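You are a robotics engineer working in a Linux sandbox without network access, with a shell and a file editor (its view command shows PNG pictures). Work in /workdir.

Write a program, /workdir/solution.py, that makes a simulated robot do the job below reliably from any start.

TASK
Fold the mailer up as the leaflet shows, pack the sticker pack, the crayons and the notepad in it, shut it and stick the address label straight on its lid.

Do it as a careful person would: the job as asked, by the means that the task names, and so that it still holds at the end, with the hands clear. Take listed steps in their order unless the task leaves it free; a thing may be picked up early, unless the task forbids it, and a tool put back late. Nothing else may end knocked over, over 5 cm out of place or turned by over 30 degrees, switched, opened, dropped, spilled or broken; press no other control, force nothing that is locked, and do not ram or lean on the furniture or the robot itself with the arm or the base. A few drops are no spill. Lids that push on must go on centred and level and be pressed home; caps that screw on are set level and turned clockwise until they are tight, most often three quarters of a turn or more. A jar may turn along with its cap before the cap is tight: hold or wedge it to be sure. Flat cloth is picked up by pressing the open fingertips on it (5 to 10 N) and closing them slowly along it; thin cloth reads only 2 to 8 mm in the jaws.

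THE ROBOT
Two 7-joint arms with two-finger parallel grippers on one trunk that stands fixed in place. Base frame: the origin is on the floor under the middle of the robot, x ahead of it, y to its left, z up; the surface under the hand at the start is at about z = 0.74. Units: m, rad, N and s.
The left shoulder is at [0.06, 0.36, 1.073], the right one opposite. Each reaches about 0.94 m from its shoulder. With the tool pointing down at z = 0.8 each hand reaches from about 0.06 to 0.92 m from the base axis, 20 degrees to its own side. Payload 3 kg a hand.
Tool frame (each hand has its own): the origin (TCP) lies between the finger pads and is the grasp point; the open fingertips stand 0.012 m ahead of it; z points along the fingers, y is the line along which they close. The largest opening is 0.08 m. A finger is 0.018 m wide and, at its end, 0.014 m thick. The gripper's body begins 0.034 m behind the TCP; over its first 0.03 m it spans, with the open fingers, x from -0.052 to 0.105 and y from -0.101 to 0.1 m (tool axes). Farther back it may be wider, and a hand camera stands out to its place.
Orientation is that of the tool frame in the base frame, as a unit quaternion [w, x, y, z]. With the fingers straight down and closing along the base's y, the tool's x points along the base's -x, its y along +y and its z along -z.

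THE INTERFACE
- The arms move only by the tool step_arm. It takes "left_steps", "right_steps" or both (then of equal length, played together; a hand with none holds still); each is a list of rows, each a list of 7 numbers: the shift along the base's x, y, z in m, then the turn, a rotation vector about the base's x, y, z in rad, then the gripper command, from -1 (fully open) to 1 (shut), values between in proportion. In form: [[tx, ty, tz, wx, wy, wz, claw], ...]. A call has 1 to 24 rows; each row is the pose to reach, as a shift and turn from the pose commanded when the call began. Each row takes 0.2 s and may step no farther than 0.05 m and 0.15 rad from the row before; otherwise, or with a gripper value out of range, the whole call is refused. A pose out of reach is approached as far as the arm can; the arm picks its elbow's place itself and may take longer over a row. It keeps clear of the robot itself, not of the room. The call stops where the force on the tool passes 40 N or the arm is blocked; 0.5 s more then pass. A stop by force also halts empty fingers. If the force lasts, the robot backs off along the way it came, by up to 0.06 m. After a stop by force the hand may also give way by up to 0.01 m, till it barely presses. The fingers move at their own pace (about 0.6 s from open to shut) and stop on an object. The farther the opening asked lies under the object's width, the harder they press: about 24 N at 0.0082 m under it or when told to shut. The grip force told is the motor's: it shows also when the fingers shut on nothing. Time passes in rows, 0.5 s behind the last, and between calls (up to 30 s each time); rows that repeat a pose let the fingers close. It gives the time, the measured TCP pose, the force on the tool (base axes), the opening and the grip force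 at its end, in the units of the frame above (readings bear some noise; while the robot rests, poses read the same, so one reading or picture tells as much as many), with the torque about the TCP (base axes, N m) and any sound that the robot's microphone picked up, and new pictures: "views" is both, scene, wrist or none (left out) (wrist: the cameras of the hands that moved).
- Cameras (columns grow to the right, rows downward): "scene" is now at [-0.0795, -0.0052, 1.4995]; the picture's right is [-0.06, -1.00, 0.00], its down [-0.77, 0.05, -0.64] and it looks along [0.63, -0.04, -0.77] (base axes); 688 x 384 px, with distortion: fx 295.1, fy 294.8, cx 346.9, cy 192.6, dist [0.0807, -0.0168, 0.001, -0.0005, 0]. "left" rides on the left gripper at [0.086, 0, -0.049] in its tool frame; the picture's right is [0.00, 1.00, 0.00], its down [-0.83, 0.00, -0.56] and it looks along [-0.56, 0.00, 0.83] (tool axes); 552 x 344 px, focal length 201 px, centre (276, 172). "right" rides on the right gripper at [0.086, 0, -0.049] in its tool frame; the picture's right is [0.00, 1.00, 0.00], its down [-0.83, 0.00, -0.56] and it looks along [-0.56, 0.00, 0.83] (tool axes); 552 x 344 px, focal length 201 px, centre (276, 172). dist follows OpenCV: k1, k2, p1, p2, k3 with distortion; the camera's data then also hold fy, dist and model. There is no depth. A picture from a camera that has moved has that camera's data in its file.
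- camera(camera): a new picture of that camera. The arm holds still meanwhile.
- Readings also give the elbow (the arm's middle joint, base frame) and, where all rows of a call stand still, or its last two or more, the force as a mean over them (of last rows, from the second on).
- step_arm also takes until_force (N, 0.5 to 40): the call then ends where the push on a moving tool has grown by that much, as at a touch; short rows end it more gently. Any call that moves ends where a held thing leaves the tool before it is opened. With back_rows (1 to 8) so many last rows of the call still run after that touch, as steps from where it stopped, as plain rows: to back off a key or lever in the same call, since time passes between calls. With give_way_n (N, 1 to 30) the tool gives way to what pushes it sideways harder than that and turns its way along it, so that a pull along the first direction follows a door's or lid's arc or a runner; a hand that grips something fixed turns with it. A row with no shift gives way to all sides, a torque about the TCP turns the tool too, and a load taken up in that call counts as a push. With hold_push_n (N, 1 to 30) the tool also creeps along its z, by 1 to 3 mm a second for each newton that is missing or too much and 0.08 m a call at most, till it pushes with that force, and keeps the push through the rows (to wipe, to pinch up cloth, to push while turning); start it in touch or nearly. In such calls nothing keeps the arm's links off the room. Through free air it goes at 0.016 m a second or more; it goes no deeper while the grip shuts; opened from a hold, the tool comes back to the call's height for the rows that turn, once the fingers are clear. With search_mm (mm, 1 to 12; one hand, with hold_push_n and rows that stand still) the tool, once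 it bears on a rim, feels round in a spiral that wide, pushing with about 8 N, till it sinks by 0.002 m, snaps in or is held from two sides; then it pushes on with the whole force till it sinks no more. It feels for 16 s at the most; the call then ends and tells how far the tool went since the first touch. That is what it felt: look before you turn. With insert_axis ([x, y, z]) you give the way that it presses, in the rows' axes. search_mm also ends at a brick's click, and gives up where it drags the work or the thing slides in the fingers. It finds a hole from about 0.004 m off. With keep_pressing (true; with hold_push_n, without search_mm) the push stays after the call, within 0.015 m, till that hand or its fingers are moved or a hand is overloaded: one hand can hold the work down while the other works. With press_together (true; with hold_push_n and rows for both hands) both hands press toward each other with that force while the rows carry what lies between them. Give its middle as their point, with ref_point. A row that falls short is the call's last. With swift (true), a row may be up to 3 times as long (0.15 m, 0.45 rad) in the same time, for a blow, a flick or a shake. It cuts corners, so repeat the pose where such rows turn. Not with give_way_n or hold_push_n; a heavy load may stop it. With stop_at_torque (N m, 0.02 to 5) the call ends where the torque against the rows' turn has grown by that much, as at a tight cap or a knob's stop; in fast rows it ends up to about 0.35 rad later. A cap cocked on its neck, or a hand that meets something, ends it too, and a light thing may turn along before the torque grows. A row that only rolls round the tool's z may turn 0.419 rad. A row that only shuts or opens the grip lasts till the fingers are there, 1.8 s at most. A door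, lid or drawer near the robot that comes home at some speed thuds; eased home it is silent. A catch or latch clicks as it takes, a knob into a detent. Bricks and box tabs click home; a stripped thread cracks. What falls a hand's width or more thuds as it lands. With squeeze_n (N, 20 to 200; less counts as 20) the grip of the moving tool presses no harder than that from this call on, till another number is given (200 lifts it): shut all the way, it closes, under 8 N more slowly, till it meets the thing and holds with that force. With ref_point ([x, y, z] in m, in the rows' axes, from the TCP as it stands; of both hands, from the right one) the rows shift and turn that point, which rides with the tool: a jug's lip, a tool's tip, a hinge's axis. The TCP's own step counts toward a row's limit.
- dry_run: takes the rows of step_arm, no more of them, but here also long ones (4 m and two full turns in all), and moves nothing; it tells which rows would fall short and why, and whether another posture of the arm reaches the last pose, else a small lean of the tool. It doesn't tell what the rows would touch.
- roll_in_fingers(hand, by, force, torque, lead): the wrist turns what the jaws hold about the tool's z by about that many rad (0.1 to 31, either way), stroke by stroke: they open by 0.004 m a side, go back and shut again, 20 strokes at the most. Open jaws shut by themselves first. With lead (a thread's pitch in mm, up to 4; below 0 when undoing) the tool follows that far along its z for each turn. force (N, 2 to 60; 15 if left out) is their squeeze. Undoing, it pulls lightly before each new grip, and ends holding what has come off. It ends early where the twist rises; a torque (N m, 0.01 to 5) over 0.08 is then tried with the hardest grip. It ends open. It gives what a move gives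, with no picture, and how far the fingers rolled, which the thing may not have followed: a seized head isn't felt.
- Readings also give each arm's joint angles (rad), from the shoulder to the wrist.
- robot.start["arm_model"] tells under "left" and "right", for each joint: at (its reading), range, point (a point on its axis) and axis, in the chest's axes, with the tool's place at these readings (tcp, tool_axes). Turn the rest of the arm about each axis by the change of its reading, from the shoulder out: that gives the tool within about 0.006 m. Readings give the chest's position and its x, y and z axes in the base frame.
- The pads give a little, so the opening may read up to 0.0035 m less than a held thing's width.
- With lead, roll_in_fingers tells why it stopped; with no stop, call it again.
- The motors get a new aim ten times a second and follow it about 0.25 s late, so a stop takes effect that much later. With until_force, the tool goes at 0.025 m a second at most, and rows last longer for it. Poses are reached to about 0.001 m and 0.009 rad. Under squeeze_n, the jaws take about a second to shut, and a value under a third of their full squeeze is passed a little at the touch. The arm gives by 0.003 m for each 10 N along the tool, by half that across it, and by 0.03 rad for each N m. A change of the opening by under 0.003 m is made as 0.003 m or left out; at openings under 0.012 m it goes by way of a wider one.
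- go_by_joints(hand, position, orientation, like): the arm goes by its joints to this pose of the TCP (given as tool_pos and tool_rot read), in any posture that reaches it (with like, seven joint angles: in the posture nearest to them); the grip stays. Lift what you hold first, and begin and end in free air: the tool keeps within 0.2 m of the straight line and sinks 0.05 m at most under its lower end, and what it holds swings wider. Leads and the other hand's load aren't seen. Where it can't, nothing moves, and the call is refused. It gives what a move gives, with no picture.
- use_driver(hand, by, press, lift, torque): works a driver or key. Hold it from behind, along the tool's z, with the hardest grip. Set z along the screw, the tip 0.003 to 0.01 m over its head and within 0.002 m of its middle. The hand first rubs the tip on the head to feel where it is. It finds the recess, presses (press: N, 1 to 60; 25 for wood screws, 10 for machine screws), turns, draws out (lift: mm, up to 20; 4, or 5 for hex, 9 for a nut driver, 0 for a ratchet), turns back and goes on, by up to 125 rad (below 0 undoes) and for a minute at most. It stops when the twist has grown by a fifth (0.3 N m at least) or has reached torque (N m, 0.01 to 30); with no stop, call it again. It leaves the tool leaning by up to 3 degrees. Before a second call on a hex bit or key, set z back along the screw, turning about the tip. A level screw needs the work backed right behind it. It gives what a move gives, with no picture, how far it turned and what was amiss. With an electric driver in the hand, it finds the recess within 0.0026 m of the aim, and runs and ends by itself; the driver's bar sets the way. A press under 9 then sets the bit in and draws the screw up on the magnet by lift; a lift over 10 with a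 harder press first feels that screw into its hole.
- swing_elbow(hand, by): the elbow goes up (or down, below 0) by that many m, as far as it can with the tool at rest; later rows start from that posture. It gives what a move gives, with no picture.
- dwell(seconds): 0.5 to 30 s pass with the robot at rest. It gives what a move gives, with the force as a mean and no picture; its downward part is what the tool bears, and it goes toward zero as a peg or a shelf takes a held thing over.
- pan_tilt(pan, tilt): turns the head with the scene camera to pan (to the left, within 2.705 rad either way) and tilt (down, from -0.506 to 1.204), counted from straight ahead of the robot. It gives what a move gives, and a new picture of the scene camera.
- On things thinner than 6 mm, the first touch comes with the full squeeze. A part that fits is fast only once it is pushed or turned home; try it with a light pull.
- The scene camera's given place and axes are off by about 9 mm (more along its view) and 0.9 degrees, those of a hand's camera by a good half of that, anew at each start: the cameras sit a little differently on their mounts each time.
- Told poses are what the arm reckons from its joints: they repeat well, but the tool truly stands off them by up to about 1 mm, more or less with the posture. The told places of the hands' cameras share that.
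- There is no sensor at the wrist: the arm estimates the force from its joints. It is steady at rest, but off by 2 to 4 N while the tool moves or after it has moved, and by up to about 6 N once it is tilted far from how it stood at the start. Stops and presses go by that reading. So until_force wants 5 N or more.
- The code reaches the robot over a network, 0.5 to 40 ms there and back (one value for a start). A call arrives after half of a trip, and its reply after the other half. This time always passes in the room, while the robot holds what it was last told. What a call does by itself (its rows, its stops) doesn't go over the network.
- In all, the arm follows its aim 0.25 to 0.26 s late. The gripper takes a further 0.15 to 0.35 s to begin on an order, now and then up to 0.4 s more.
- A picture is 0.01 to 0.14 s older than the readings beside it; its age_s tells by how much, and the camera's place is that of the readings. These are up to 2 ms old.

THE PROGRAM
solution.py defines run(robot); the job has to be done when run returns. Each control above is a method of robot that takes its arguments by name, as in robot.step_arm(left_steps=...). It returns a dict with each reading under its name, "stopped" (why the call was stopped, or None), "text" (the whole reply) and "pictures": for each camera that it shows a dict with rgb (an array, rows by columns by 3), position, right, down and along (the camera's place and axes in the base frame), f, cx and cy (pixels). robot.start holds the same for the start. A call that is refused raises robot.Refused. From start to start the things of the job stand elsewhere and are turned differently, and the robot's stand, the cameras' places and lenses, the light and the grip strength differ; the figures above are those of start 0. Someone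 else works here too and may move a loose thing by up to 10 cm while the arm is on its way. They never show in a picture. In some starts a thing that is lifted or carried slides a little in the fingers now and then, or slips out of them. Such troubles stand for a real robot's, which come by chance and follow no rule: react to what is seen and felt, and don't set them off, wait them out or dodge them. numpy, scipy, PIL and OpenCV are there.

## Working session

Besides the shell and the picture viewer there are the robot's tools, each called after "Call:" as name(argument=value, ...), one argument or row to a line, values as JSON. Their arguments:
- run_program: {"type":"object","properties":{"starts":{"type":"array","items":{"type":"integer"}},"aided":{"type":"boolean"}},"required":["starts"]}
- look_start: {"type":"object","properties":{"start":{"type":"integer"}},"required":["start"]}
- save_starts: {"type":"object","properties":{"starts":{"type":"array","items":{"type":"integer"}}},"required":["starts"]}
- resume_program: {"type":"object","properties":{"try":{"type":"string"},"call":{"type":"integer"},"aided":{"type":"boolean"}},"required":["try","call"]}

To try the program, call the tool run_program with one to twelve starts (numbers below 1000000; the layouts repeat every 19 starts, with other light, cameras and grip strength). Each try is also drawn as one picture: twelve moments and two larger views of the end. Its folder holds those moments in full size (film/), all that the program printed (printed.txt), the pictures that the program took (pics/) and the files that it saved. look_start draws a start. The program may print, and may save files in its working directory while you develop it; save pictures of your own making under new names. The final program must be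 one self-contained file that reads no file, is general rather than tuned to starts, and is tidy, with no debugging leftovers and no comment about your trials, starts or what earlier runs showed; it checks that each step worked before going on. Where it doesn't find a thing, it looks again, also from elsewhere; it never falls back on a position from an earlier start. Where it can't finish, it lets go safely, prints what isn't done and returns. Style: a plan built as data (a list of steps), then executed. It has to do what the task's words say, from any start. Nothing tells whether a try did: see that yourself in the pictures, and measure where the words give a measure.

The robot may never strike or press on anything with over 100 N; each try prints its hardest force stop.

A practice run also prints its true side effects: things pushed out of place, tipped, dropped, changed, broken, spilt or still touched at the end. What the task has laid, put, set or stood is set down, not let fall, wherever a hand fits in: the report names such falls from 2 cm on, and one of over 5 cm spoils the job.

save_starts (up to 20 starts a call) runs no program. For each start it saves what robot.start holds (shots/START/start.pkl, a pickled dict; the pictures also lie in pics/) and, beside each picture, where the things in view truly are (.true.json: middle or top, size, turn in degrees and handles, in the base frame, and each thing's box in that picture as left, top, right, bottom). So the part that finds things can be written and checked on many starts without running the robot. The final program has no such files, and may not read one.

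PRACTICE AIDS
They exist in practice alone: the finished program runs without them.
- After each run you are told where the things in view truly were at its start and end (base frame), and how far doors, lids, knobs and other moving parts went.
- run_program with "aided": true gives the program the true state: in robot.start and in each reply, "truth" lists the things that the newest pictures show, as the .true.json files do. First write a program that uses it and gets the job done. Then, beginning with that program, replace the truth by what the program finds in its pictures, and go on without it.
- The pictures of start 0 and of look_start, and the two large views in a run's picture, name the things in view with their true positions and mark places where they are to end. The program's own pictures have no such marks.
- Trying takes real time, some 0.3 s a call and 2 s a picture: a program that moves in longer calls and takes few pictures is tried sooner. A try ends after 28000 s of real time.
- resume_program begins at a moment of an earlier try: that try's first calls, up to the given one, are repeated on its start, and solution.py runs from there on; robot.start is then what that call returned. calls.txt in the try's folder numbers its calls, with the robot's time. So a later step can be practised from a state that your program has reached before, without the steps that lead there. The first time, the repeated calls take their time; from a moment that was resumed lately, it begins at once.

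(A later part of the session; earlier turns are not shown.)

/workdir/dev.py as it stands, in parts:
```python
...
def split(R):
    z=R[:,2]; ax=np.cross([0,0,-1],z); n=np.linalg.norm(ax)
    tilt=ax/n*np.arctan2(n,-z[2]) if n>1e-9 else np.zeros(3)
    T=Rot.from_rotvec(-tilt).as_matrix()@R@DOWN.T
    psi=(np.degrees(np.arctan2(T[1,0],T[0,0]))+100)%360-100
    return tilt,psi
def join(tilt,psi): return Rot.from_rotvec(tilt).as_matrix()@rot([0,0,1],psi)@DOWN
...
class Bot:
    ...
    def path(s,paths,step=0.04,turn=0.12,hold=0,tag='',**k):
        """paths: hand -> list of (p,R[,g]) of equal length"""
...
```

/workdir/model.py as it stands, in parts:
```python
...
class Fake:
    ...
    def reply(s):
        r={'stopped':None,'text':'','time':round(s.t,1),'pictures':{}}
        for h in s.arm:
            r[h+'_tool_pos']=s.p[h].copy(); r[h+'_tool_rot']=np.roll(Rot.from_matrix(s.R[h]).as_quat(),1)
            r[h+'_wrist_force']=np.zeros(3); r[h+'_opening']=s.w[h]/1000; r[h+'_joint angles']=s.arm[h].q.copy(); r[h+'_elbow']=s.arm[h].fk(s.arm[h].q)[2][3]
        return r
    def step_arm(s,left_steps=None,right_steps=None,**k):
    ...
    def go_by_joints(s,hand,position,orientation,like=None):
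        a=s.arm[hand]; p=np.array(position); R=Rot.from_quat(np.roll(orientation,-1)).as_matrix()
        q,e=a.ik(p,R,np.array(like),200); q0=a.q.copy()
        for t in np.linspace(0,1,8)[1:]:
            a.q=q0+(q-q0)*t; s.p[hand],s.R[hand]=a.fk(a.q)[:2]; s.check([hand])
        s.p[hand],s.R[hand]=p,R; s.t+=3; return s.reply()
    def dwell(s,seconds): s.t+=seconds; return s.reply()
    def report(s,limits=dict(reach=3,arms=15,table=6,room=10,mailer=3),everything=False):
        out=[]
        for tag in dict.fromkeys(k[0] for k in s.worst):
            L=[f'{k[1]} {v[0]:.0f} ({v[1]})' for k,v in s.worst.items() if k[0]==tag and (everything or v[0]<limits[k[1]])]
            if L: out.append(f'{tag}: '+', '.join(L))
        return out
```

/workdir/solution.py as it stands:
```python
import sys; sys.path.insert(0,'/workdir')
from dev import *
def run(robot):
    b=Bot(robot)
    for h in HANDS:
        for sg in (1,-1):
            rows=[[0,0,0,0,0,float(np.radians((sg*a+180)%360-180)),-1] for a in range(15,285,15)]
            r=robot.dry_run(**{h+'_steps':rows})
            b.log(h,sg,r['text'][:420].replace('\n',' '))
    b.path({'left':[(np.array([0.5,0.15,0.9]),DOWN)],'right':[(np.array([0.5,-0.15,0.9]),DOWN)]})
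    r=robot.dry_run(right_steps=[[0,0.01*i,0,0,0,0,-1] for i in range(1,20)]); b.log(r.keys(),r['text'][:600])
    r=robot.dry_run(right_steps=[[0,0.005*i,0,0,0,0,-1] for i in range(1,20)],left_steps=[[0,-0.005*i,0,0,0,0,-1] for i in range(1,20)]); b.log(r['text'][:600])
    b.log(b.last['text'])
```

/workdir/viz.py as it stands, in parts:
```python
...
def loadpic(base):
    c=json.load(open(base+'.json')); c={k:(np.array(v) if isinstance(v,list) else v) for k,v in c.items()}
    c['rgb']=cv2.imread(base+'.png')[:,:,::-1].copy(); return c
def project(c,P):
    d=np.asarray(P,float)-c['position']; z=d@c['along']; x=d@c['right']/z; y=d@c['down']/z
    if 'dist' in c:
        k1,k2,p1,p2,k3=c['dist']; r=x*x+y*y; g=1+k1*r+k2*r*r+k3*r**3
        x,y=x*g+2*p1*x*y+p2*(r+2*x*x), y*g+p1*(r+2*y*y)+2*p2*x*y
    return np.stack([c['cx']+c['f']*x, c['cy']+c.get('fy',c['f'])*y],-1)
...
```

```bash
cd /workdir && for r in runs/00[3-9]* runs/01[0-7]*; do echo "== $r: $(grep -o "tag=f\?'[^']*'" $r/solution.py | sed "s/tag=f\?//" | tr '\n' ' ' | cut -c1-120) :: $(grep -h truth $r/log.txt 2>/dev/null| grep -o '[A-Z]\{1,3\}=[-0-9.]*' | sort -t= -k2 -n -r | head -2 | tr '\n' ' ')"; done; cat runs/012_start0/solution.py | head -40
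```

```text
== runs/003_start0:  :: ROW=-0 ROW=-0 
== runs/004_start0: 'touch' 'press' 'table'  :: RWT=-0 RWT=-0 
== runs/005_start0: 'touch' 'press' 'table' 'edge' 'push' 'lift' 'lift' 'lift'  :: RWT=-0 RWT=-0 
== runs/006_start0: 'touch' 'press' 'table' 'edge' 'push' 'lift' 'lift' 'lift'  :: RWT=-0 RWT=-0 
== runs/007_start0: 'touch' 'press' 'table' 'edge' 'push' 'lift' 'lift' 'lift'  :: RWT=-0 RWT=-0 
== runs/008_start0: 'touch' 'table' 'press' 'edge' 'push' 'lift' 'lift' 'lift'  :: RWT=1 RWT=1 
== runs/009_start0: 'press' 'table' 'edge' 'lift'  :: 
== runs/010_start0: 'press' 'table' 'edge' 'lift'  :: RWT=2.4 RIW=2.2 
== runs/011_start0: 'press' 'table' 'first' 'second' 'lean' 'lean' 'under' 'under' '90' 'release' '120' 'release'  :: ROW=0.4 ROW=0.3 
== runs/012_start0: 'table' 'press' 'push' 'first' 'first' 'second' 'lean' 'lean' 'under' 'release'  :: FW=0.3 FW=0.3 
== runs/013_start0: 'table' 'press' 'push' 'first' 'first' 'second' 'lean' 'lean' 'under' 'release'  :: 
== runs/014_start0: 'table' 'press' 'push' 'first' 'first' 'second' 'lean' 'lean' 'under' 'release'  :: FW=1.5 FW=1.4 
== runs/015_start0: 'press' 'close' 'roll' 'roll' 'roll' 'roll' 'roll' 'roll' 'roll' 'roll' 'open'  :: 
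== runs/016_start0: 'press' 'close' 'roll' 'roll' 'roll' 'roll' 'roll' 'roll' 'roll' 'roll' 'open'  :: FW=1.0 FW=1.0 
== runs/017_start0: 'press' 'drag' 'press' 'close' 'roll' 'roll' 'open' 'fold {a}' 'open' 'shut'  :: FW=6.0 ROW=0.6 
import sys; sys.path.insert(0,'/workdir')
from dev import *
def run(robot):
    b=Bot(robot)
    b.set_frame([0.471,-0.109,0.74],-103)
    D=[0,0,-1]
    def P(y,z,lean,up=0):
        l=np.radians(lean); return b.pose([40,y,z],[0,np.sin(l),-np.cos(l)],[-1,0,0],off=(-9,0,12-up))
    b.path({'left':[b.pose([-60,30,60],[0.5,-0.3,-1],[-0.5,-1,0])+(1,)],'right':[P(-122,40,0)+(1,)]})
    b.path({'left':[b.pose([-60,30,12],[0.5,-0.3,-1],[-0.5,-1,0])],'right':[P(-122,6,0)]})
    b.go('right',P(-121,1.3,0),step=0.002,hold=1,tag='table')
    b.shift('left',[0,0,-12],step=0.002,hold=2,tag='press')
    b.look('scene')
    b.path({'right':[P(-115,1.4,0)]},step=0.0012,hold=2,tag='push')
    b.path({'right':[P(-114.6,7,0)]},step=0.0012,hold=2,tag='first')
    b.look('right')
    b.path({'right':[P(-120,7,0),P(-120,1.3,0)]},step=0.002,hold=1,tag='first')
    b.look('right')
    b.path({'right':[P(-115,1.4,0),P(-114.7,5,0)]},step=0.0012,hold=1,tag='second')
    b.look('right')
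    def A(a,lean,r=57,up=2): 
        a=np.radians(a); return P(-59-r*np.cos(a),1.5+r*np.sin(a),lean,up)
    b.path({'right':[A(6,5,56),A(9,12,56),A(12,20,56)]},turn=0.04,hold=1,tag='lean')
    b.look('right')
    b.path({'right':[A(16,30,56),A(20,40,56),A(25,50,56)]},turn=0.04,hold=1,tag='lean')
    b.look('right')
    b.path({'right':[A(35,55,50,0),A(45,55,45,0)]},step=0.004,hold=1,tag='under')
    b.look('right')
    for a in (60,88,110,130):
        b.path({'right':[A(x,55,45,0) for x in range(45,a+1,5)]},step=0.01,hold=1,tag=str(a))
        b.look('right')
        b.path({'right':[A(x,55,45,0) for x in range(a,29,-10)]},step=0.02,hold=1,tag='release')
        b.look('right')
    robot.dwell(seconds=20); b.look('right'); b.look('scene')
```

```bash
cd /workdir && python3 -c "
import json,glob
for s in range(19):
    T={}
    for f in glob.glob(f'shots/{s}/pics/*.true.json'):
        for t in json.load(open(f))['things']: T[t['name']]=t
    o=f'{s:2d}'
    for n in ('mailer','order tray','label feeder','address label','sticker pack','crayons','notepad'):
        t=T.get(n); o+=' | '+(f\"{t['centre'][0]:.2f},{t['centre'][1]:.2f},{t['yaw']:.0f}\" if t else '-')
    print(o,[n for n in T if not n.startswith('mailer') and n not in ('order tray','label feeder','address label','sticker pack','crayons','notepad')])
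"
```

```text
 0 | 0.47,-0.11,-103 | 0.64,0.26,-17 | 0.57,-0.44,-89 | 0.53,-0.44,-89 | 0.64,0.25,-17 | 0.66,0.33,-15 | 0.62,0.18,-18 []
 1 | 0.60,-0.02,-78 | - | - | 0.70,-0.30,-95 | 0.70,0.45,62 | 0.63,0.49,63 | 0.77,0.41,60 []
 2 | 0.46,0.00,-77 | 0.50,0.37,149 | - | 0.51,-0.33,-104 | 0.50,0.37,149 | 0.46,0.31,151 | 0.54,0.44,147 []
 3 | 0.49,-0.03,25 | - | 0.64,-0.30,-103 | 0.60,-0.29,-103 | 0.72,0.37,128 | 0.66,0.32,129 | 0.78,0.42,126 []
 4 | 0.49,-0.09,-140 | 0.64,0.29,-155 | 0.55,-0.44,-80 | 0.51,-0.45,-80 | 0.64,0.29,-155 | 0.67,0.22,-153 | 0.60,0.36,-157 []
 5 | 0.44,-0.17,-72 | 0.49,0.20,-135 | 0.51,-0.47,-114 | 0.47,-0.45,-114 | 0.49,0.20,-135 | 0.54,0.14,-134 | 0.43,0.26,-137 []
 6 | 0.51,0.02,-114 | 0.68,0.32,-148 | - | 0.58,-0.41,-58 | 0.68,0.32,-148 | 0.72,0.26,-146 | 0.64,0.39,-149 []
 7 | 0.51,-0.11,-101 | 0.57,0.20,77 | 0.62,-0.41,-101 | 0.58,-0.40,-101 | 0.57,0.20,77 | 0.49,0.22,79 | 0.65,0.18,76 []
 8 | 0.49,-0.14,-57 | 0.55,0.26,98 | - | 0.57,-0.45,-118 | 0.55,0.26,98 | 0.47,0.25,99 | 0.63,0.27,96 []
 9 | 0.45,-0.12,-67 | 0.49,0.36,-123 | - | 0.55,-0.39,-74 | 0.49,0.36,-124 | 0.56,0.32,-122 | 0.43,0.41,-125 []
10 | 0.52,-0.08,-82 | 0.51,0.29,-164 | - | 0.58,-0.48,-67 | 0.51,0.29,-164 | 0.53,0.21,-162 | 0.48,0.37,-166 []
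11 | 0.51,-0.07,-89 | - | 0.62,-0.41,-104 | 0.58,-0.40,-104 | 0.72,0.28,-53 | 0.78,0.32,-52 | 0.66,0.23,-55 []
12 | 0.47,-0.17,-54 | 0.52,0.25,95 | 0.65,-0.44,-87 | 0.61,-0.44,-87 | 0.52,0.25,95 | 0.44,0.24,97 | 0.60,0.26,94 []
13 | 0.58,-0.14,-64 | 0.62,0.25,58 | - | 0.62,-0.47,-74 | 0.62,0.25,58 | 0.55,0.29,59 | 0.69,0.21,56 []
14 | 0.43,-0.09,-104 | 0.48,0.30,119 | - | 0.56,-0.34,-84 | 0.49,0.30,119 | 0.42,0.27,120 | 0.56,0.34,117 []
15 | 0.44,-0.21,-99 | 0.48,0.24,-113 | 0.55,-0.47,-117 | 0.52,-0.45,-117 | 0.48,0.24,-113 | 0.55,0.21,-111 | 0.41,0.27,-115 []
16 | 0.46,-0.20,-91 | - | 0.58,-0.46,-118 | 0.54,-0.44,-118 | 0.44,0.26,-33 | 0.48,0.33,-31 | 0.40,0.20,-35 []
17 | 0.45,-0.17,-58 | 0.64,0.27,106 | 0.54,-0.44,-83 | 0.50,-0.44,-83 | 0.64,0.27,106 | 0.56,0.24,108 | 0.72,0.29,104 []
18 | 0.50,-0.09,-76 | 0.56,0.29,54 | - | 0.60,-0.43,-111 | 0.56,0.29,54 | 0.49,0.33,56 | 0.62,0.24,53 []
```

```bash
cd /workdir && cat > src/a_core.py <<'EOF'
"""Fold a mailer from its flat blank, pack it, shut it and label it."""
from collections import namedtuple

import cv2
import numpy as np
from scipy.spatial.transform import Rotation

HANDS = ("left", "right")
OTHER = {"left": "right", "right": "left"}
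SIDE = {"left": -1, "right": 1}
UP = np.array([0.0, 0.0, 1.0])
FINGERTIP = 12.0            # mm ahead of the TCP
WIDEST = 80.0               # mm between the open pads
GIVE = 0.4                  # mm that an arm yields for each newton
TWIST_FROM = {"left": -250.0, "right": -110.0}   # where each wrist's full turn begins, degrees

Pose = namedtuple("Pose", "place axes gap")


class Trouble(Exception):
    """A step did not come out as it should."""


# ---------------------------------------------------------------- geometry

def turn(axis, degrees):
    axis = np.asarray(axis, float)
    return Rotation.from_rotvec(axis / np.linalg.norm(axis) * np.radians(degrees)).as_matrix()


def heading(degrees):
    return np.array([np.cos(np.radians(degrees)), np.sin(np.radians(degrees)), 0.0])


def wrap(degrees, period=360.0):
    return (degrees + period / 2) % period - period / 2


def angle_between(axes_a, axes_b):
    return np.linalg.norm(Rotation.from_matrix(axes_b @ axes_a.T).as_rotvec())


def attitude(camera, lean=0.0, toward=0.0):
    """Tool axes: fingers down, camera to the given side, then the hand leant over by `lean`."""
    return turn(heading(toward + 90), lean) @ turn(UP, camera) @ np.diag([1.0, -1.0, -1.0])


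def tilt_and_twist(hand, axes):
    """Splits tool axes into a lean and a twist that lies in this wrist's range."""
    normal = np.cross(-UP, axes[:, 2])
    size = np.linalg.norm(normal)
    tilt = normal / size * np.arctan2(size, -axes[2, 2]) if size > 1e-9 else np.zeros(3)
    camera = Rotation.from_rotvec(-tilt).apply(axes[:, 0])
    twist = np.degrees(np.arctan2(camera[1], camera[0])) - 180
    return tilt, (twist - TWIST_FROM[hand]) % 360 + TWIST_FROM[hand]


def between(hand, start, end, share):
    """The pose that share of the way from start to end, never through the wrist's dead angle."""
    (tilt_a, twist_a), (tilt_b, twist_b) = (tilt_and_twist(hand, p.axes) for p in (start, end))
    tilt = Rotation.from_rotvec(tilt_a + (tilt_b - tilt_a) * share).as_matrix()
    return Pose(start.place + (end.place - start.place) * share,
                tilt @ attitude(180 + twist_a + (twist_b - twist_a) * share),
                start.gap + (end.gap - start.gap) * share)


class Frame:
    """Millimetre coordinates on the table. With side -1, X is mirrored: one recipe serves both hands."""

    def __init__(self, origin, yaw, side=1):
        self.origin, self.yaw, self.side = np.array(origin, float), float(yaw), side
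        self.axes = turn(UP, yaw) @ np.diag([side, 1.0, 1.0])

    def of(self, hand):
        """The same frame with X running out to that hand's side."""
        return Frame(self.origin, self.yaw, SIDE[hand])

    def world(self, point):
        return self.origin + np.asarray(point, float) @ self.axes.T / 1000

    def local(self, point):
        return (np.asarray(point, float) - self.origin) @ self.axes * 1000

    def pose(self, at, axes, gap=0.0, point=(0.0, 0.0, FINGERTIP)):
        """The pose that brings `point` of the tool (mm, tool axes) to `at`."""
        place = self.world(np.asarray(at, float) - axes @ np.asarray(point, float))
        return Pose(place, self.axes @ axes @ np.diag([1.0, self.side, 1.0]), float(gap))


def raised(pose, millimetres):
    return pose._replace(place=pose.place + UP * millimetres / 1000)


def opened(pose, gap):
    return pose._replace(gap=float(gap))


def leading_corner(axes, direction, gap=0.0):
    """The point of the fingertips (tool axes) that lies farthest in a direction."""
    along = np.asarray(direction, float) @ axes
    soft = np.clip(along[:2] / 0.25, -1, 1)
    return np.array([9.0 * soft[0], (14.0 + gap / 2) * soft[1], FINGERTIP])


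# ---------------------------------------------------------------- arms

class Arms:
    """Moves the hands through lists of poses and keeps the latest readings."""

    def __init__(self, robot):
        self.robot, self.reply = robot, robot.start
        self.aim = {hand: self.measured(hand) for hand in HANDS}

    def measured(self, hand):
        axes = Rotation.from_quat(np.roll(self.reply[hand + "_tool_rot"], -1)).as_matrix()
        return Pose(np.array(self.reply[hand + "_tool_pos"]), axes, min(self.opening(hand), WIDEST))

    def opening(self, hand):
        return max(0.0, 1000 * self.reply[hand + "_opening"])

    def force(self, hand):
        return np.array(self.reply[hand + "_wrist_force"])

    def tip(self, hand):
        pose = self.measured(hand)
        return pose.place + pose.axes[:, 2] * FINGERTIP / 1000

    def take_measured(self, hand):
        self.aim[hand] = opened(self.measured(hand), self.aim[hand].gap)

    def _rows(self, routes, pace, swing):
        rows = {hand: [self.aim[hand]] for hand in routes}
        for leg in range(max(map(len, routes.values()))):
            ends = {hand: (rows[hand][-1], route[min(leg, len(route) - 1)]) for hand, route in routes.items()}
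            count = 1
            for hand, (start, end) in ends.items():
                samples = [between(hand, start, end, share).axes for share in np.linspace(0, 1, 9)]
                angle = 8 * max(angle_between(a, b) for a, b in zip(samples, samples[1:]))
                length = 1000 * np.linalg.norm(end.place - start.place)
                count = max(count, int(np.ceil(max(length / pace, angle / swing) - 1e-6)))
            for hand, (start, end) in ends.items():
                rows[hand] += [between(hand, start, end, (k + 1) / count) for k in range(count)]
        return {hand: poses[1:] for hand, poses in rows.items()}

    def move(self, routes, pace=40.0, swing=0.13, rest=0, may_stop=False, **options):
        """Plays each hand's list of poses, at most `pace` mm a row. Tells whether it ran to the end."""
        rows = self._rows(routes, pace, swing)
        rows = {hand: poses + poses[-1:] * rest for hand, poses in rows.items()}
        for first in range(0, len(next(iter(rows.values()))), 24):
            part = {hand: poses[first:first + 24] for hand, poses in rows.items()}
            steps = {hand + "_steps": [self._step(hand, pose) for pose in poses] for hand, poses in part.items()}
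            self.reply = self.robot.step_arm(**steps, **options)
            self.aim.update({hand: poses[-1] for hand, poses in part.items()})
            if self.reply["stopped"]:
                for hand in HANDS:
                    self.take_measured(hand)
                if may_stop:
                    return False
                raise Trouble("a move was stopped: " + self.reply["stopped"])
        return True

    def _step(self, hand, pose):
        aim = self.aim[hand]
        rotation = Rotation.from_matrix(pose.axes @ aim.axes.T).as_rotvec()
        return [float(v) for v in (*(pose.place - aim.place), *rotation, np.clip(1 - 2 * pose.gap / WIDEST, -1, 1))]

    def go(self, hand, *poses, **options):
        return self.move({hand: list(poses)}, **options)

    def grip(self, hand, gap, **options):
        """Opens or shuts the fingers where they stand and gives the opening that they reach."""
        self.go(hand, opened(self.aim[hand], gap), rest=2, **options)
        return self.opening(hand)

    def wait(self, seconds):
        while seconds > 0:
            self.reply = self.robot.dwell(seconds=float(np.clip(seconds, 0.5, 30)))
            seconds -= 30
EOF
cat > src/b_model.py <<'EOF'


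# ---------------------------------------------------------------- the blank

CARD = 3.0
Panel = namedtuple("Panel", "parent pivot outward outline")


def _flap(parent, pivot, outward, half_outline):
    """A flap that is symmetric about its middle; the outline is given as (along the crease, outward)."""
    outline = half_outline + [(-a, b) for a, b in reversed(half_outline)]
    across = heading(outward - 90)[:2]
    return Panel(parent, np.array(pivot), outward,
                 np.array([pivot + a * across + b * heading(outward)[:2] for a, b in outline]))


def _blank():
    """The panels in the blank's frame: X to the right, Y toward the lid, origin in the middle of the base."""
    panels = {
        "base": Panel(None, np.zeros(2), 0, np.array([(98.3, -59), (98.3, 59), (-98.3, 59), (-98.3, -59)])),
        "front wall": _flap("base", (0, -59.0), -90, [(94.8, 0), (94.8, 58)]),
        "back wall": _flap("base", (0, 59.0), 90, [(94.8, 0), (94.8, 58.1)]),
        "lid": _flap("back wall", (0, 117.1), 90, [(87, 0), (87, 114.6)]),
        "tuck flap": _flap("lid", (0, 231.7), 90, [(82, 0), (82, 35), (70, 51)]),
    }
    ear = [(94.8, 62), (150, 62), (150, 108), (143, 115), (94.8, 115)]
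    wing = [(87, 120), (136, 120), (136, 190), (110, 222), (87, 222)]
    for hand, s in SIDE.items():
        out = 90 - 90 * s
        panels.update({
            hand + " front ear": Panel("front wall", np.array([94.8 * s, -88]), out, np.array(ear) * (s, -1)),
            hand + " back ear": Panel("back wall", np.array([94.8 * s, 88]), out, np.array(ear) * (s, 1)),
            hand + " lid wing": Panel("lid", np.array([87.0 * s, 170]), out, np.array(wing) * (s, 1)),
            hand + " outer wall": _flap("base", (98.3 * s, 0), out, [(56, 0), (56, 58.1)]),
            hand + " wall top": _flap(hand + " outer wall", (156.4 * s, 0), out, [(56, 0), (56, 6.7)]),
            hand + " inner wall": _flap(hand + " wall top", (163.1 * s, 0), out, [(54, 0), (54, 56)]),
        })
    return panels


PANELS = _blank()


def fold(angles):
    """For each panel the rotation and shift that take its flat coordinates to the folded ones."""
    placed = {}
    for name, panel in PANELS.items():
        if panel.parent is None:
            placed[name] = (np.eye(3), np.zeros(3))
            continue
        pivot = np.array([*panel.pivot, CARD / 2])
        own = turn(heading(panel.outward - 90), angles.get(name, 0.0))
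        axes, shift = placed[panel.parent]
        placed[name] = (axes @ own, shift + axes @ (pivot - own @ pivot))
    return placed
EOF
cat > tmp/outline.py <<'EOF'
import sys; sys.path.insert(0,'/workdir')
from viz import *
import glob,json
exec(open('src/a_core.py').read()+open('src/b_model.py').read())
best=[]
for s in range(19):
    T={t['name']:t for f in glob.glob(f'shots/{s}/pics/*.true.json') for t in json.load(open(f))['things']}
    m=T['mailer']
    for h in HANDS:
        c=loadpic(f'shots/{s}/pics/000_{h}')
        F=Frame([*m['centre'][:2],.74],m['yaw'])
        for sg in (1,-1):
            uv=project(c,F.world([[220*sg,55,3],[220*sg,-55,3],[150*sg,-115,3],[80*sg,283,3],[0,283,3],[0,-117,3]]))
            if (uv>0).all() and (uv<(552,344)).all(): best.append((cv2.contourArea(cv2.convexHull(uv.astype(np.float32))),s,h,sg))
best.sort(reverse=True); print(best[:6])
for r in sorted(glob.glob('runs/00[2-3]*/pics/*.png'))[:12]: print(r)
EOF
python3 tmp/outline.py; cat runs/002_start0/solution.py | head -30
```

```text
[(22596.41233392842, 2, 'left', -1), (21108.90853053797, 6, 'left', -1), (21008.760272047937, 13, 'left', -1), (19769.936388258007, 1, 'right', -1), (19248.684707994922, 0, 'right', -1), (18712.810787049122, 4, 'right', -1)]
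runs/002_start0/pics/000_left.png
runs/002_start0/pics/000_right.png
runs/002_start0/pics/000_scene.png
runs/002_start0/pics/002_right.png
runs/002_start0/pics/002_scene.png
runs/002_start0/pics/003_right.png
runs/002_start0/pics/004_right.png
runs/002_start0/pics/005_right.png
runs/002_start0/pics/006_right.png
runs/002_start0/pics/008_right.png
runs/002_start0/pics/009_right.png
runs/002_start0/pics/010_right.png
import numpy as np
from scipy.spatial.transform import Rotation as Rot

def q2R(q): return Rot.from_quat([q[1],q[2],q[3],q[0]]).as_matrix()
def frame(z, y):
    z=np.array(z,float); z/=np.linalg.norm(z); y=np.array(y,float); y-=z*(y@z); y/=np.linalg.norm(y)
    return np.column_stack([np.cross(y,z),y,z])
class Bot:
    def __init__(s, robot):
        s.r=robot; s.last=robot.start
        s.p={h:np.array(robot.start[h+'_tool_pos']) for h in('left','right')}
        s.R={h:q2R(robot.start[h+'_tool_rot']) for h in('left','right')}
        s.g={'left':-1,'right':-1}
    def go(s,h,p,R,g=None,**k):
        p=np.array(p,float)
        if g is not None: s.g[h]=g
        d=p-s.p[h]; w=Rot.from_matrix(R@s.R[h].T).as_rotvec()
        n=int(max(1,np.ceil(np.linalg.norm(d)/.04),np.ceil(np.linalg.norm(w)/.12)))
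        rows=[list(d*i/n)+list(w*i/n)+[s.g[h]] for i in range(1,n+1)]
        s.last=s.r.step_arm(**{h+'_steps':rows},**k)
        s.p[h]=p; s.R[h]=R
        print(s.last['text'][:600])
def run(robot):
    b=Bot(robot)
    D=frame([0,0,-1],[0,1,0])
    b.go('left',[0.45,0.4,1.05],D)
    b.go('right',[0.55,-0.12,1.0],D,views='both')
    b.go('right',[0.72,-0.13,1.0],frame([0.3,0,-1],[0,1,0]),views='wrist')
    b.go('right',[0.76,-0.05,1.0],frame([0.3,0,-1],[0,1,0]),views='wrist')
    b.go('right',[0.76,-0.2,1.0],frame([0.3,0,-1],[0,1,0]),views='wrist')
```

```bash
cd /workdir && cat > src/d_ops.py <<'EOF'


# ---------------------------------------------------------------- folding

INWARD, AHEAD, OUTWARD, BEHIND = 180.0, 90.0, 0.0, 270.0     # bearings in a hand's own frame
SET_TIME = 30.0             # s that a crease is held over-bent, so that it stays folded


def span(start, end, step):
    return np.linspace(start, end, int(np.ceil(abs(end - start) / step)) + 1)


class Folder:
    """The hand movements of the job. `self.mailer` is the frame of the blank's base."""

    def __init__(self, robot):
        self.arms = Arms(robot)
        self.mailer = None
        self.bends = {}
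        self.edge = None

    def parked(self, hand):
        return Frame((0.43, -0.33 * SIDE[hand], self.mailer.origin[2]), -90).pose((0, 0, 190), attitude(BEHIND))

    def park(self, *hands):
        self.arms.move({hand: [self.parked(hand)] for hand in hands or HANDS})

    def press(self, hand, pose, newtons):
        """Sets the fingers down on the card at `pose` and leans on it."""
        self.arms.go(hand, raised(pose, 5))
        self.arms.go(hand, raised(pose, -GIVE * newtons), pace=4, rest=1)

    # -- sliding the flat blank

    def slide_blank(self, goal, reach=120.0):
        """One stroke of both hands, pressed on the blank, toward the goal frame."""
        arms, start = self.arms, self.mailer
        angle = np.clip(wrap(goal.yaw - start.yaw), -60, 60)
        off_axis = wrap(start.yaw + 90, 180)
        bearing = start.yaw - off_axis + (180 if wrap(start.yaw + 90 - off_axis) else 0) - angle / 2
        grips = Frame(start.origin, bearing)
        def fingers(hand, share, height):
            frame = Frame(start.origin + (goal.origin - start.origin) * share, bearing + angle * share).of(hand)
            return frame.pose((reach, 0, height), attitude(OUTWARD, 12, OUTWARD))
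        arms.move({hand: [fingers(hand, 0, 70), fingers(hand, 0, 9)] for hand in HANDS})
        arms.move({hand: [fingers(hand, 0, 1)] for hand in HANDS}, pace=3, rest=1)
        arms.move({hand: [fingers(hand, share, 1) for share in span(0, 1, 0.125)] for hand in HANDS}, pace=5)
        arms.move({hand: [fingers(hand, 1, 70)] for hand in HANDS})

    # -- the back wall

    def lid_hook(self, hand, angle, aside=0.0, gap=0.0):
        """The pose of a finger that carries the lid, with the back wall bent by `angle`."""
        radius = np.interp(angle, [80, 125], [190, 105])
        toward = np.interp(angle, [35, 85], [25, 90])
        axes = attitude(toward + 180, np.interp(angle, [85, 140], [45, 20]), toward)
        along, normal = (np.array([0, np.cos(a), np.sin(a)]) for a in np.radians([angle, angle + 90]))
        at = np.array([np.interp(angle, [80, 125], [64, 10]) + aside, 59, 1.5]) + radius * along - (1.5 + gap) * normal
        return self.mailer.of(hand).pose(at, axes, point=leading_corner(axes, normal))

    def raise_back_wall(self, hand):
        arms, helper = self.arms, OTHER[hand]
        frame = self.mailer.of(helper)
        tipper = frame.pose((30, -112, 0), attitude(BEHIND))
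        arms.move({helper: [raised(tipper, 70), raised(tipper, 9)],
                   hand: [raised(self.lid_hook(hand, 8, 50), 70), self.lid_hook(hand, 8, 50)]})
        arms.go(helper, raised(tipper, -3.5), pace=3, rest=2)
        self.note("seesaw")
        arms.go(hand, self.lid_hook(hand, 8), pace=10)
        arms.go(helper, raised(tipper, 20), pace=5)
        on_base = frame.pose((20, -25, CARD), attitude(BEHIND))
        arms.go(helper, raised(on_base, 40))
        self.press(helper, on_base, 15)
        arms.go(hand, *[self.lid_hook(hand, a) for a in (*span(8, 68, 10), *span(60, 28, 10))], pace=20)
        self.note("stage 1")
        on_side = frame.pose((188, 0, CARD), attitude(OUTWARD), gap=70)
        arms.go(helper, raised(on_base, 50), raised(on_side, 50))
        self.press(helper, on_side, 20)
        arms.go(hand, *[self.lid_hook(hand, a) for a in span(28, 142, 8)], pace=20)
        self.note("deep")
        arms.wait(SET_TIME)
        self.note("held")
        arms.go(hand, *[self.lid_hook(hand, a) for a in span(142, 80, 8)], self.lid_hook(hand, 80, gap=30), pace=25)
        arms.move({hand: [self.lid_hook(hand, 80, 190, 50), self.parked(hand)],
                   helper: [raised(on_side, 90), self.parked(helper)]})

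    # -- the front wall

    def wall_pusher(self, hand, angle, gap=0.0):
        """The pose of a finger under the front wall, bent by `angle`."""
        along, normal = (np.array([0, -np.cos(a), np.sin(a)]) for a in np.radians([angle, angle + 90]))
        axes = attitude(AHEAD, np.interp(angle, [0, 20, 100, 140], [30, 43, 43, 35]), BEHIND)
        at = np.array([80, -57, 1.5]) - (1.5 + gap) * normal + 58 * along + 10 * axes[:, 2]
        if angle >= 45:
            at = np.array([80, -59, 1.5]) - (1.5 + gap) * normal + 46 * along
        return self.mailer.of(hand).pose(at, axes, point=leading_corner(axes, normal))

    def raise_front_wall(self, hand):
        arms, helper = self.arms, OTHER[hand]
        holder = self.mailer.of(helper).pose((48, 5, CARD), attitude(BEHIND), gap=70)
        under = self.wall_pusher(hand, -1, 2)
        before = under._replace(place=under.place - self.mailer.axes[:, 1] * 0.015)
        arms.move({hand: [raised(before, 70), before, under], helper: [raised(holder, 80), raised(holder, 30)]})
        self.press(helper, holder, 20)
        arms.go(hand, *[self.wall_pusher(hand, a) for a in span(0, 141, 10)], pace=12)
        self.note("deep")
        arms.wait(SET_TIME)
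        self.note("held")
        arms.go(hand, *[self.wall_pusher(hand, a, 2) for a in span(141, 70, 10)], pace=20)
        arms.move({hand: [raised(self.wall_pusher(hand, 70, 10), 70), self.parked(hand)],
                   helper: [raised(holder, 90), self.parked(helper)]})

    # -- the ears

    def hold_side_down(self, hand):
        holder = self.mailer.of(hand).pose((190, 0, CARD), attitude(OUTWARD), gap=60)
        self.arms.go(hand, raised(holder, 110))
        self.press(hand, holder, 16)

    def ear_pusher(self, hand, end, angle, gap=0.0):
        """The pose of a finger behind the front (end -1) or back (end 1) ear, bent by `angle`."""
        along, normal = heading(-end * angle), heading(-end * (angle + 90))
        if end < 0:
            axes, height = attitude(BEHIND), 30
        else:
            toward = np.interp(angle, [20, 100], [0, -40])
            axes, height = attitude(toward, np.interp(angle, [60, 130], [40, 30]), toward), 40
        at = np.array([94.8, 64 * end, height]) + 42 * along - (1.5 + gap) * normal
        return self.mailer.of(hand).pose(at, axes, point=leading_corner(axes, normal))

    def fold_ears(self, hand):
        arms, helper = self.arms, OTHER[hand]
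        self.hold_side_down(helper)
        for end in (-1, 1):
            behind = self.ear_pusher(hand, end, 0, 12)
            aside = behind._replace(place=behind.place + self.mailer.of(hand).axes[:, 0] * 0.03)
            arms.go(hand, raised(aside, 80), aside, behind)
            arms.go(hand, *[self.ear_pusher(hand, end, a) for a in span(0, 135, 15)], pace=12, rest=3)
            self.note("ear")
            arms.go(hand, *[self.ear_pusher(hand, end, a, 3) for a in span(135, 60, 15)], pace=20)
            clear = self.ear_pusher(hand, end, 60, 25)
            arms.go(hand, clear, raised(clear, 70))
        arms.move({hand: [self.parked(hand)], helper: [raised(arms.aim[helper], 110), self.parked(helper)]})
EOF
cat > harness.py <<'EOF'
"""Practice only: logging, truth instead of vision, offline checks."""
import json,glob,sys
class Counting:
    def __init__(s,robot,log): s._r=robot; s.n=0; s._log=log; s.start=robot.start; s.Refused=robot.Refused
    def __getattr__(s,k):
        f=getattr(s._r,k)
        def g(**a):
            r=f(**a); s.n+=1; s._log(k,a,r); return r
        return g
class Aided:
    quiet=False; cams=('scene',); watch=()
    def begin(s,robot,first=0):
        s.logf=open('log.txt','w'); s.arms.robot=Counting(robot,s.logcall); s.arms.robot.n=first; s.T={}; s.absorb(robot.start)
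    def log(s,*a): print(*a,file=s.logf,flush=True)
    def state(s,r=None):
        old=s.arms.reply; s.arms.reply=r or old
        f=lambda v:','.join(f'{x:.0f}' for x in v); m=s.mailer or Frame([0,0,.74],-90)
        o=' | '.join(f"{h[0]} {f(m.local(s.arms.tip(h)))} F {f(s.arms.force(h)@m.axes)} o{s.arms.opening(h):.0f}" for h in HANDS)
        s.arms.reply=old; return o
    def logcall(s,k,a,r):
        t=r.get('text',''); extra=[l for l in t.split('\n') if l.strip() and not l.startswith(('time','left_','right_','chest','head pan','stopped','stops so far')) and 'joints allow' not in l and 'icture' not in l]
        if k in('camera','dry_run'): return
        if extra or r.get('stopped') or not s.quiet: s.log(s.arms.robot.n,f"t={r['time']:.0f}",s.state(r),(r.get('stopped') or '')[:70],' '.join(extra)[:200])
    def absorb(s,r):
        T=r.get('truth') or []
        if isinstance(T,dict): T=T.get('things',T)
        s.seen={t['name']:t for t in T}; s.T.update(s.seen)
    def note(s,tag,cams=None):
        seen={}
        for c in cams or s.cams: s.absorb(s.arms.robot.camera(camera=c)); seen.update(s.seen)
        o=[]
        for n,t in seen.items():
            if 'now' in t and abs(t['now'])>1.4: o.append(f"{''.join(w[0] for w in n.split()[1:]).upper()}={t['now']:.0f}")
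            elif (n=='mailer' or n in s.watch) and s.mailer: o.append(f"[{n} {np.round(s.mailer.local(t['centre'])).astype(int)} yaw {wrap(t['yaw']-s.mailer.yaw):.0f} tilt {t['tilt']}]" if 'yaw' in t else f"[{n} {np.round(s.mailer.local(t['centre']))}]")
        s.log(f'  #{s.arms.robot.n} {tag}:',' '.join(o),'|',s.state())
    def locate(s,tag='locate'):
        s.note(tag,('scene',))
        if 'mailer' not in s.seen: s.note(tag,('left','right'))
        m=s.T['mailer']; s.mailer=Frame([*m['centre'][:2],.74],m['yaw'])
        s.bends={n[7:]:t['now'] for n,t in s.T.items() if 'now' in t}
EOF
cat > build.sh <<'EOF'
#!/bin/bash
# build.sh probe.py : sources + harness + a practice run()
cd /workdir; cat src/a_core.py src/b_model.py $(ls src/c_*.py 2>/dev/null) src/d_*.py harness.py $1 > solution.py; python3 -m py_compile solution.py
EOF
chmod +x build.sh
cat > offline.py <<'EOF'
import sys,json,glob; sys.path.insert(0,'/workdir')
import model
exec(''.join(open(f).read() for f in ['src/a_core.py','src/b_model.py']+sorted(glob.glob('src/c_*.py'))+sorted(glob.glob('src/d_*.py'))))
EDGE=[e-.008 for e in (.303,.418,.282,.295,.297,.248,.331,.333,.354,.291,.354,.325,.337,.398,.289,.242,.284,.279,.375)]
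def layout(s):
    T={t['name']:t for f in glob.glob(f'shots/{s}/pics/*.true.json') for t in json.load(open(f))['things']}
    st,lb=T['sticker pack'],T['address label']
    tray=('tray',np.array([*st['centre'][:2],.751]),turn(UP,st['yaw']),np.array([.08,.12,.011]))
    R=turn(UP,lb['yaw']); fd=('feeder',np.array([*lb['centre'][:2],.7775])+R[:,1]*.029,R,np.array([.06,.072,.0385]))
    leaf=('leaflet',np.array([EDGE[s]+.46,0,.89]),np.eye(3),np.array([.02,.25,.15]))
    return T,[tray,fd,leaf]
def panel_boxes(frame,bends):
    out=[]; P=fold(bends)
    for n,p in PANELS.items():
        lo,hi=p.outline.min(0),p.outline.max(0); A,b=P[n]
        out.append(('m '+n,frame.world(A@np.array([*(lo+hi)/2,1.5])+b),frame.axes@A,np.array([*(hi-lo)/2,1.5])/1000))
    return out
class Dry(Folder):
    def __init__(s,start):
        s.T,obst=layout(start); s.fake=model.Fake(start,obst); s.fake.edge=EDGE[start]
        Folder.__init__(s,s.fake); s.edge=EDGE[start]; m=s.T['mailer']; s.mailer=Frame([*m['centre'][:2],.74],m['yaw'])
        s.hide=(); s.fake.extra=lambda:[b for b in panel_boxes(s.mailer,s.bends) if b[0][2:] not in s.hide]
    def note(s,tag,cams=None): s.fake.tag=s.op+'>'+tag
    def locate(s,tag=''): pass
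    def do(s,op,*a,**k): s.op=s.fake.tag=op+''.join(' '+x[0] for x in a if isinstance(x,str)); getattr(s,op)(*a,**k)
EOF
cat > tmp/o1.py <<'EOF'
exec(open('/workdir/offline.py').read())
from multiprocessing import Pool
def one(s):
    j=Dry(s); j.do('park'); y=np.clip(j.mailer.origin[1],-.13,-.03)
    j.mailer=Frame([j.edge+.067,y,.74],-90)
    j.hide=('lid','tuck flap','back wall','left lid wing','right lid wing','left back ear','right back ear')
    j.do('raise_back_wall','right'); j.bends['back wall']=82; j.hide=('front wall','left front ear','right front ear')
    j.do('raise_front_wall','left'); j.bends['front wall']=82
    j.mailer=Frame([max(j.edge+.075,.40),y,.74],-90)
    for h in HANDS:
        j.hide=(h+' front ear',h+' back ear'); j.do('fold_ears',h); j.bends.update({h+' front ear':72,h+' back ear':72})
    return s,j.fake.report(),j.fake.t
with Pool(2) as p:
    for s,r,t in p.imap(one,[int(a) for a in sys.argv[1:]]): print(s,round(t),' ; '.join(r))
EOF
time python3 tmp/o1.py 0 1 15 5 2 7
```

```text
0 181 raise_back_wall r: room -3 (r slab/leaflet) ; raise_back_wall r>seesaw: room -20 (r slab/leaflet) ; raise_back_wall r>stage 1: room -10 (r slab/leaflet) ; raise_front_wall l: reach 2 (l j4), arms 11 (slab/cam) ; raise_front_wall l>held: reach 3 (l j4), arms 11 (slab/cam) ; fold_ears l>ear: mailer -1 (l slab/m left lid wing) ; fold_ears r: reach 0 (r j4), arms 3 (bar/bar) ; fold_ears r>ear: reach -14 (r j6), arms 6 (bar/bar), room -19 (r cam/feeder), mailer -1 (r slab/m right lid wing)
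1 181 raise_back_wall r: room -20 (r slab/leaflet) ; raise_back_wall r>seesaw: room -20 (r slab/leaflet) ; raise_back_wall r>stage 1: room -10 (r slab/leaflet) ; raise_front_wall l: arms 10 (slab/slab) ; raise_front_wall l>held: arms 11 (slab/cam) ; fold_ears l>ear: mailer -1 (l slab/m left lid wing) ; fold_ears r>ear: room -7 (r slab/feeder), mailer -1 (r slab/m right lid wing)
15 183 raise_back_wall r: room 1 (r slab/feeder) ; raise_back_wall r>seesaw: room -13 (r slab/leaflet) ; raise_back_wall r>stage 1: room -4 (r slab/leaflet) ; raise_front_wall l: reach 0 (l j4), arms 11 (slab/slab), room -9 (l finger/stand), mailer -1 (r slab/m tuck flap) ; raise_front_wall l>held: reach 2 (l j4), arms 11 (slab/cam), mailer -1 (r slab/m tuck flap) ; fold_ears l>ear: room -6 (l cam/tray), mailer -1 (l slab/m left lid wing) ; fold_ears r: reach 0 (r j4), arms -2 (bar/bar) ; fold_ears r>ear: arms -1 (bar/bar), room -30 (r cam/feeder), mailer -1 (r slab/m right lid wing)
5 182 raise_back_wall r: room 3 (r slab/leaflet) ; raise_back_wall r>seesaw: room -13 (r slab/leaflet) ; raise_back_wall r>stage 1: room -4 (r slab/leaflet) ; raise_front_wall l: reach 1 (l j4), arms 11 (slab/slab), room -3 (l finger/stand), mailer -1 (r slab/m tuck flap) ; raise_front_wall l>held: reach 2 (l j4), arms 11 (slab/cam), mailer -1 (r slab/m tuck flap) ; fold_ears l>ear: room -11 (l cam/tray), mailer -1 (l slab/m left lid wing) ; fold_ears r: reach 0 (r j4), arms -1 (bar/bar) ; fold_ears r>ear: arms -0 (bar/bar), room -38 (r cam/feeder), mailer -1 (r slab/m right lid wing)
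2 182 raise_back_wall r: room -20 (r slab/leaflet) ; raise_back_wall r>seesaw: room -20 (r slab/leaflet) ; raise_back_wall r>stage 1: room -10 (r slab/leaflet) ; raise_front_wall l: reach 0 (l j4), arms 11 (slab/slab) ; raise_front_wall l>held: reach 2 (l j4), arms 11 (slab/cam) ; fold_ears l>ear: room -6 (l cam/tray), mailer -1 (l slab/m left lid wing) ; fold_ears r: reach 0 (r j4) ; fold_ears r>ear: room -37 (r cam/feeder), mailer -1 (r slab/m right lid wing)
7 182 raise_back_wall r: room -5 (r slab/feeder) ; raise_back_wall r>seesaw: room -20 (r slab/leaflet) ; raise_back_wall r>stage 1: room -10 (r slab/leaflet) ; raise_front_wall l: reach 3 (l j4), arms 11 (slab/cam) ; raise_front_wall l>held: reach 3 (l j4), arms 11 (slab/cam) ; fold_ears l>ear: room -11 (l cam/tray), mailer -1 (l slab/m left lid wing) ; fold_ears r: reach 0 (r j4), arms 3 (bar/bar) ; fold_ears r>ear: reach -14 (r j6), arms 6 (bar/bar), room -2 (r slab/feeder), mailer -1 (r slab/m right lid wing)
real	0m10.421s
user	0m19.472s
sys	0m0.149s
```

```bash
cd /workdir && python3 - <<'EOF'
s=open('src/d_ops.py').read()
s=s[:s.index("    # -- the ears")]
s=s.replace('''        radius = np.interp(angle, [80, 125], [190, 105])
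        toward = np.interp(angle, [35, 85], [25, 90])
        axes = attitude(toward + 180, np.interp(angle, [85, 140], [45, 20]), toward)''','''        radius = np.interp(angle, [80, 125], [185, 105])
        toward = np.interp(angle, [35, 85], [0, 90])
        axes = attitude(max(toward, 12) + 180, np.interp(angle, [85, 140], [45, 20]), toward)''')
s=s.replace('''        self.arms.move({hand: [self.parked(hand)] for hand in hands or HANDS})
''','''        self.arms.move({hand: [self.parked(hand)] for hand in hands or HANDS})

    def reset_elbows(self):
        for hand in HANDS:
            self.arms.take_posture(hand, RESTING_JOINTS)
''')
s=s.replace('''SET_TIME = 30.0 ''','''RESTING_JOINTS = (0.08, -0.45, 0.0, 2.65, 0.0, 0.65, 0.08)
SET_TIME = 30.0 ''')
s+='''    # -- the sides

    def wall_grip(self, hand, frame=None, lift=0.0, gap=0.0):
        """The pose of a hand that holds the front wall, with the mailer standing at `frame`."""
        return (frame or self.mailer).of(hand).pose((50, -59, 46 + lift), attitude(OUTWARD, 30, OUTWARD), gap, (0, 0, 0))

    def take_front_wall(self, hand):
        arms = self.arms
        around = self.wall_grip(hand, gap=50)
        arms.go(hand, raised(around, 70), around)
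        arms.grip(hand, 0)

    def carry(self, hand, goal):
        self.arms.go(hand, self.wall_grip(hand, lift=2), self.wall_grip(hand, goal, 2), self.wall_grip(hand, goal, -3), pace=12, swing=0.05)
        self.mailer = goal

    def let_go(self, hand):
        self.arms.go(hand, self.wall_grip(hand))
        self.arms.grip(hand, 40)
        self.arms.go(hand, self.wall_grip(hand, lift=80, gap=40))

    def ear_pusher(self, hand, end, angle, gap=0.0):
        """The pose of a finger behind the front (end -1) or back (end 1) ear, bent by `angle`."""
        along, normal = heading(-end * angle), heading(-end * (angle + 90))
        toward = np.interp(angle, [30, 90, 135], [0, -35, -80]) if end > 0 else -45
        lean = np.interp(angle, [80, 135], [33, 14]) if end > 0 else 12
        axes = attitude(toward, lean, toward)
        radius = np.interp(angle, [0, 60], [47, 42])
        at = np.array([94.8, (62 if end > 0 else 59) * end, 36]) + radius * along - (1.5 + gap) * normal
        return self.mailer.of(hand).pose(at, axes, point=leading_corner(axes, normal))

    def fold_ear(self, hand, end):
        arms = self.arms
        behind = self.ear_pusher(hand, end, 0, 14)
        aside = behind._replace(place=behind.place + self.mailer.of(hand).axes[:, 0] * 0.025)
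        arms.go(hand, raised(aside, 70), aside, behind)
        arms.go(hand, *[self.ear_pusher(hand, end, a) for a in span(0, 135, 15)], pace=12, rest=3)
        self.note("ear")
        arms.go(hand, *[self.ear_pusher(hand, end, a, 3) for a in span(135, 60, 15)], pace=20)
        clear = self.ear_pusher(hand, end, 55, 15)
        arms.go(hand, clear, raised(clear, 50))

    def side_pusher(self, hand, angle, lift=0.0, gap=0.0):
        """The pose of a finger under the whole side flap, bent by `angle`."""
        along, normal = (np.array([np.cos(a), 0, np.sin(a)]) for a in np.radians([angle, angle + 90]))
        axes = attitude(np.interp(angle, [50, 88], [0, -90]), np.interp(angle, [60, 90], [30, 10]), OUTWARD)
        at = np.array([98.3, -15, 1.5 + lift]) - (1.5 + gap) * normal
        at += 120 * along + 14 * axes[:, 2] if angle < 60 else 106 * along
        return self.mailer.of(hand).pose(at, axes, point=leading_corner(axes, normal))

    def roller(self, hand, pad, height, gap):
        """The pose with the inner finger's pad at X = `pad` and its tip at that height."""
        axes = attitude(BEHIND, 10, OUTWARD)
        return self.mailer.of(hand).pose((pad, -12, height), axes, gap, (0, gap / 2, FINGERTIP))

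    def raise_side(self, hand):
        arms, helper = self.arms, OTHER[hand]
        start = self.side_pusher(hand, 0, 48, 0)
        aside = start._replace(place=start.place + self.mailer.of(hand).axes[:, 0] * 0.035)
        arms.go(hand, raised(aside, 60), aside)
        arms.go(helper, self.wall_grip(helper, lift=70), pace=15, rest=1)
        self.note("lifted")
        arms.go(hand, start, pace=10)
        arms.move({helper: [self.wall_grip(helper, lift=lift) for lift in (45, 20, -3)],
                   hand: [self.side_pusher(hand, a, lift) for a, lift in ((9, 30), (17, 15), (26, 0))]}, pace=8)
        self.note("hooked")
        arms.go(hand, *[self.side_pusher(hand, a) for a in span(26, 88, 8)], pace=12)
        self.note("up")

    def roll_side(self, hand):
        arms = self.arms
        arms.go(hand, self.roller(hand, 118, 106, 0))
        arms.go(hand, self.roller(hand, 118, 106, 42), rest=2)
        for pad, height in ((100, 104), (82, 94), (66, 78), (60, 62), (60, 45), (60, 22)):
            arms.go(hand, self.roller(hand, pad, height, 42), pace=6, rest=1)
            self.note("roll")
        for pad, gap in ((72, 30), (83, 18), (95, 0)):
            arms.go(hand, self.roller(hand, pad, 22, gap), pace=2, rest=2)
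            self.note("clamp")
        arms.go(hand, self.roller(hand, 80, 22, 30), rest=3)
        arms.go(hand, self.roller(hand, 80, 110, 30))
        self.note("open")
'''
open('src/d_ops.py','w').write(s)
s=open('src/a_core.py').read()
s=s.replace('''    def wait(self, seconds):''','''    def take_posture(self, hand, joints):
        """Brings the arm into the posture nearest to `joints`; the hand ends where it is."""
        aim = self.aim[hand]
        orientation = np.roll(Rotation.from_matrix(aim.axes).as_quat(), 1)
        self.reply = self.robot.go_by_joints(hand=hand, position=aim.place.tolist(),
                                             orientation=orientation.tolist(), like=list(joints))

    def wait(self, seconds):''')
open('src/a_core.py','w').write(s)
EOF
cat > tmp/o1.py <<'EOF'
exec(open('/workdir/offline.py').read())
from multiprocessing import Pool
def one(s):
    j=Dry(s); j.do('park'); q={h:np.round(j.fake.arm[h].q,2) for h in HANDS}; y=np.clip(j.mailer.origin[1],-.11,0)
    j.mailer=Frame([j.edge+.08,y,.74],-90)
    j.hide=('lid','tuck flap','back wall','left lid wing','right lid wing','left back ear','right back ear')
    j.do('raise_back_wall','right'); j.bends['back wall']=82; j.hide=('front wall','left front ear','right front ear')
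    j.do('reset_elbows')
    j.do('raise_front_wall','left'); j.bends['front wall']=82
    for h,yy in (('left',y),('right',y+.09)):
        j.hide=(); j.do('reset_elbows')
        j.do('take_front_wall',OTHER[h]); j.do('carry',OTHER[h],Frame([max(j.edge+.09,.41),yy,.74],-90))
        for e,n in((-1,' front ear'),(1,' back ear')):
            j.hide=(h+n,); j.do('fold_ear',h,e); j.bends[h+n]=72
        j.do('raise_side',h); j.do('roll_side',h); j.bends.update({h+n:90 for n in(' front ear',' back ear',' outer wall',' wall top',' inner wall')})
        j.do('let_go',OTHER[h]); j.do('park')
    return s,j.fake.report(),j.fake.t,q
with Pool(2) as p:
    for s,r,t,q in p.imap(one,[int(a) for a in sys.argv[1:]]): print(s,round(t),' ; '.join(r))
print(q)
EOF
time python3 tmp/o1.py 0 5
```

```text
0 267 raise_back_wall r>seesaw: room 8 (r slab/leaflet) ; raise_front_wall l: reach 1 (l j4), arms 11 (slab/cam) ; raise_front_wall l>held: reach 2 (l j4), arms 11 (slab/cam) ; take_front_wall r: reach 2 (r j4) ; carry r: mailer -1 (r slab/m right lid wing) ; fold_ear l: mailer -1 (l box/m left lid wing) ; fold_ear l>ear: mailer 3 (l slab/m left front ear) ; roll_side l>roll: mailer -1 (l slab/m left front ear) ; roll_side l>clamp: mailer 0 (l slab/m left front ear) ; fold_ear r: reach -33 (r j6), arms -28 (bar/cap), mailer -1 (r box/m right lid wing) ; fold_ear r>ear: arms -25 (bar/cap), mailer 3 (r slab/m right front ear) ; roll_side r>roll: arms -13 (cap/bar), mailer -1 (r slab/m right front ear) ; roll_side r>clamp: arms -8 (cap/bar), mailer 0 (r slab/m right front ear)
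5 268 raise_back_wall r>seesaw: room 8 (r slab/leaflet) ; raise_front_wall l: reach 0 (l j4), arms 11 (slab/cam), room -1 (l finger/stand), mailer -1 (r slab/m tuck flap) ; raise_front_wall l>held: reach 2 (l j4), arms 11 (slab/cam), mailer -1 (r box/m tuck flap) ; take_front_wall r: reach -25 (r j4), mailer -0 (r slab/m right lid wing) ; carry r: mailer -1 (r slab/m lid) ; fold_ear l: room 1 (l cam/tray), mailer -1 (l box/m left lid wing) ; fold_ear l>ear: room 1 (l cam/tray), mailer 3 (l slab/m left front ear) ; raise_side l: room 8 (l cam/tray) ; raise_side l>lifted: room 8 (l cam/tray) ; roll_side l>roll: mailer -1 (l slab/m left front ear) ; roll_side l>clamp: mailer 0 (l slab/m left front ear) ; fold_ear r: reach -34 (r j6), arms -27 (bar/cap), mailer -1 (r box/m right lid wing) ; fold_ear r>ear: arms -24 (bar/cap), mailer 3 (r slab/m right front ear) ; roll_side r>roll: arms -13 (cap/bar), mailer -1 (r slab/m right front ear) ; roll_side r>clamp: arms -9 (cap/bar), mailer 0 (r slab/m right front ear)
{'left': array([ 0.15, -0.31, -0.07,  2.79, -0.04,  0.67,  0.11]), 'right': array([ 0.05, -0.32,  0.03,  2.79,  0.01,  0.67,  0.07])}
real	0m5.931s
user	0m10.337s
sys	0m0.237s
```

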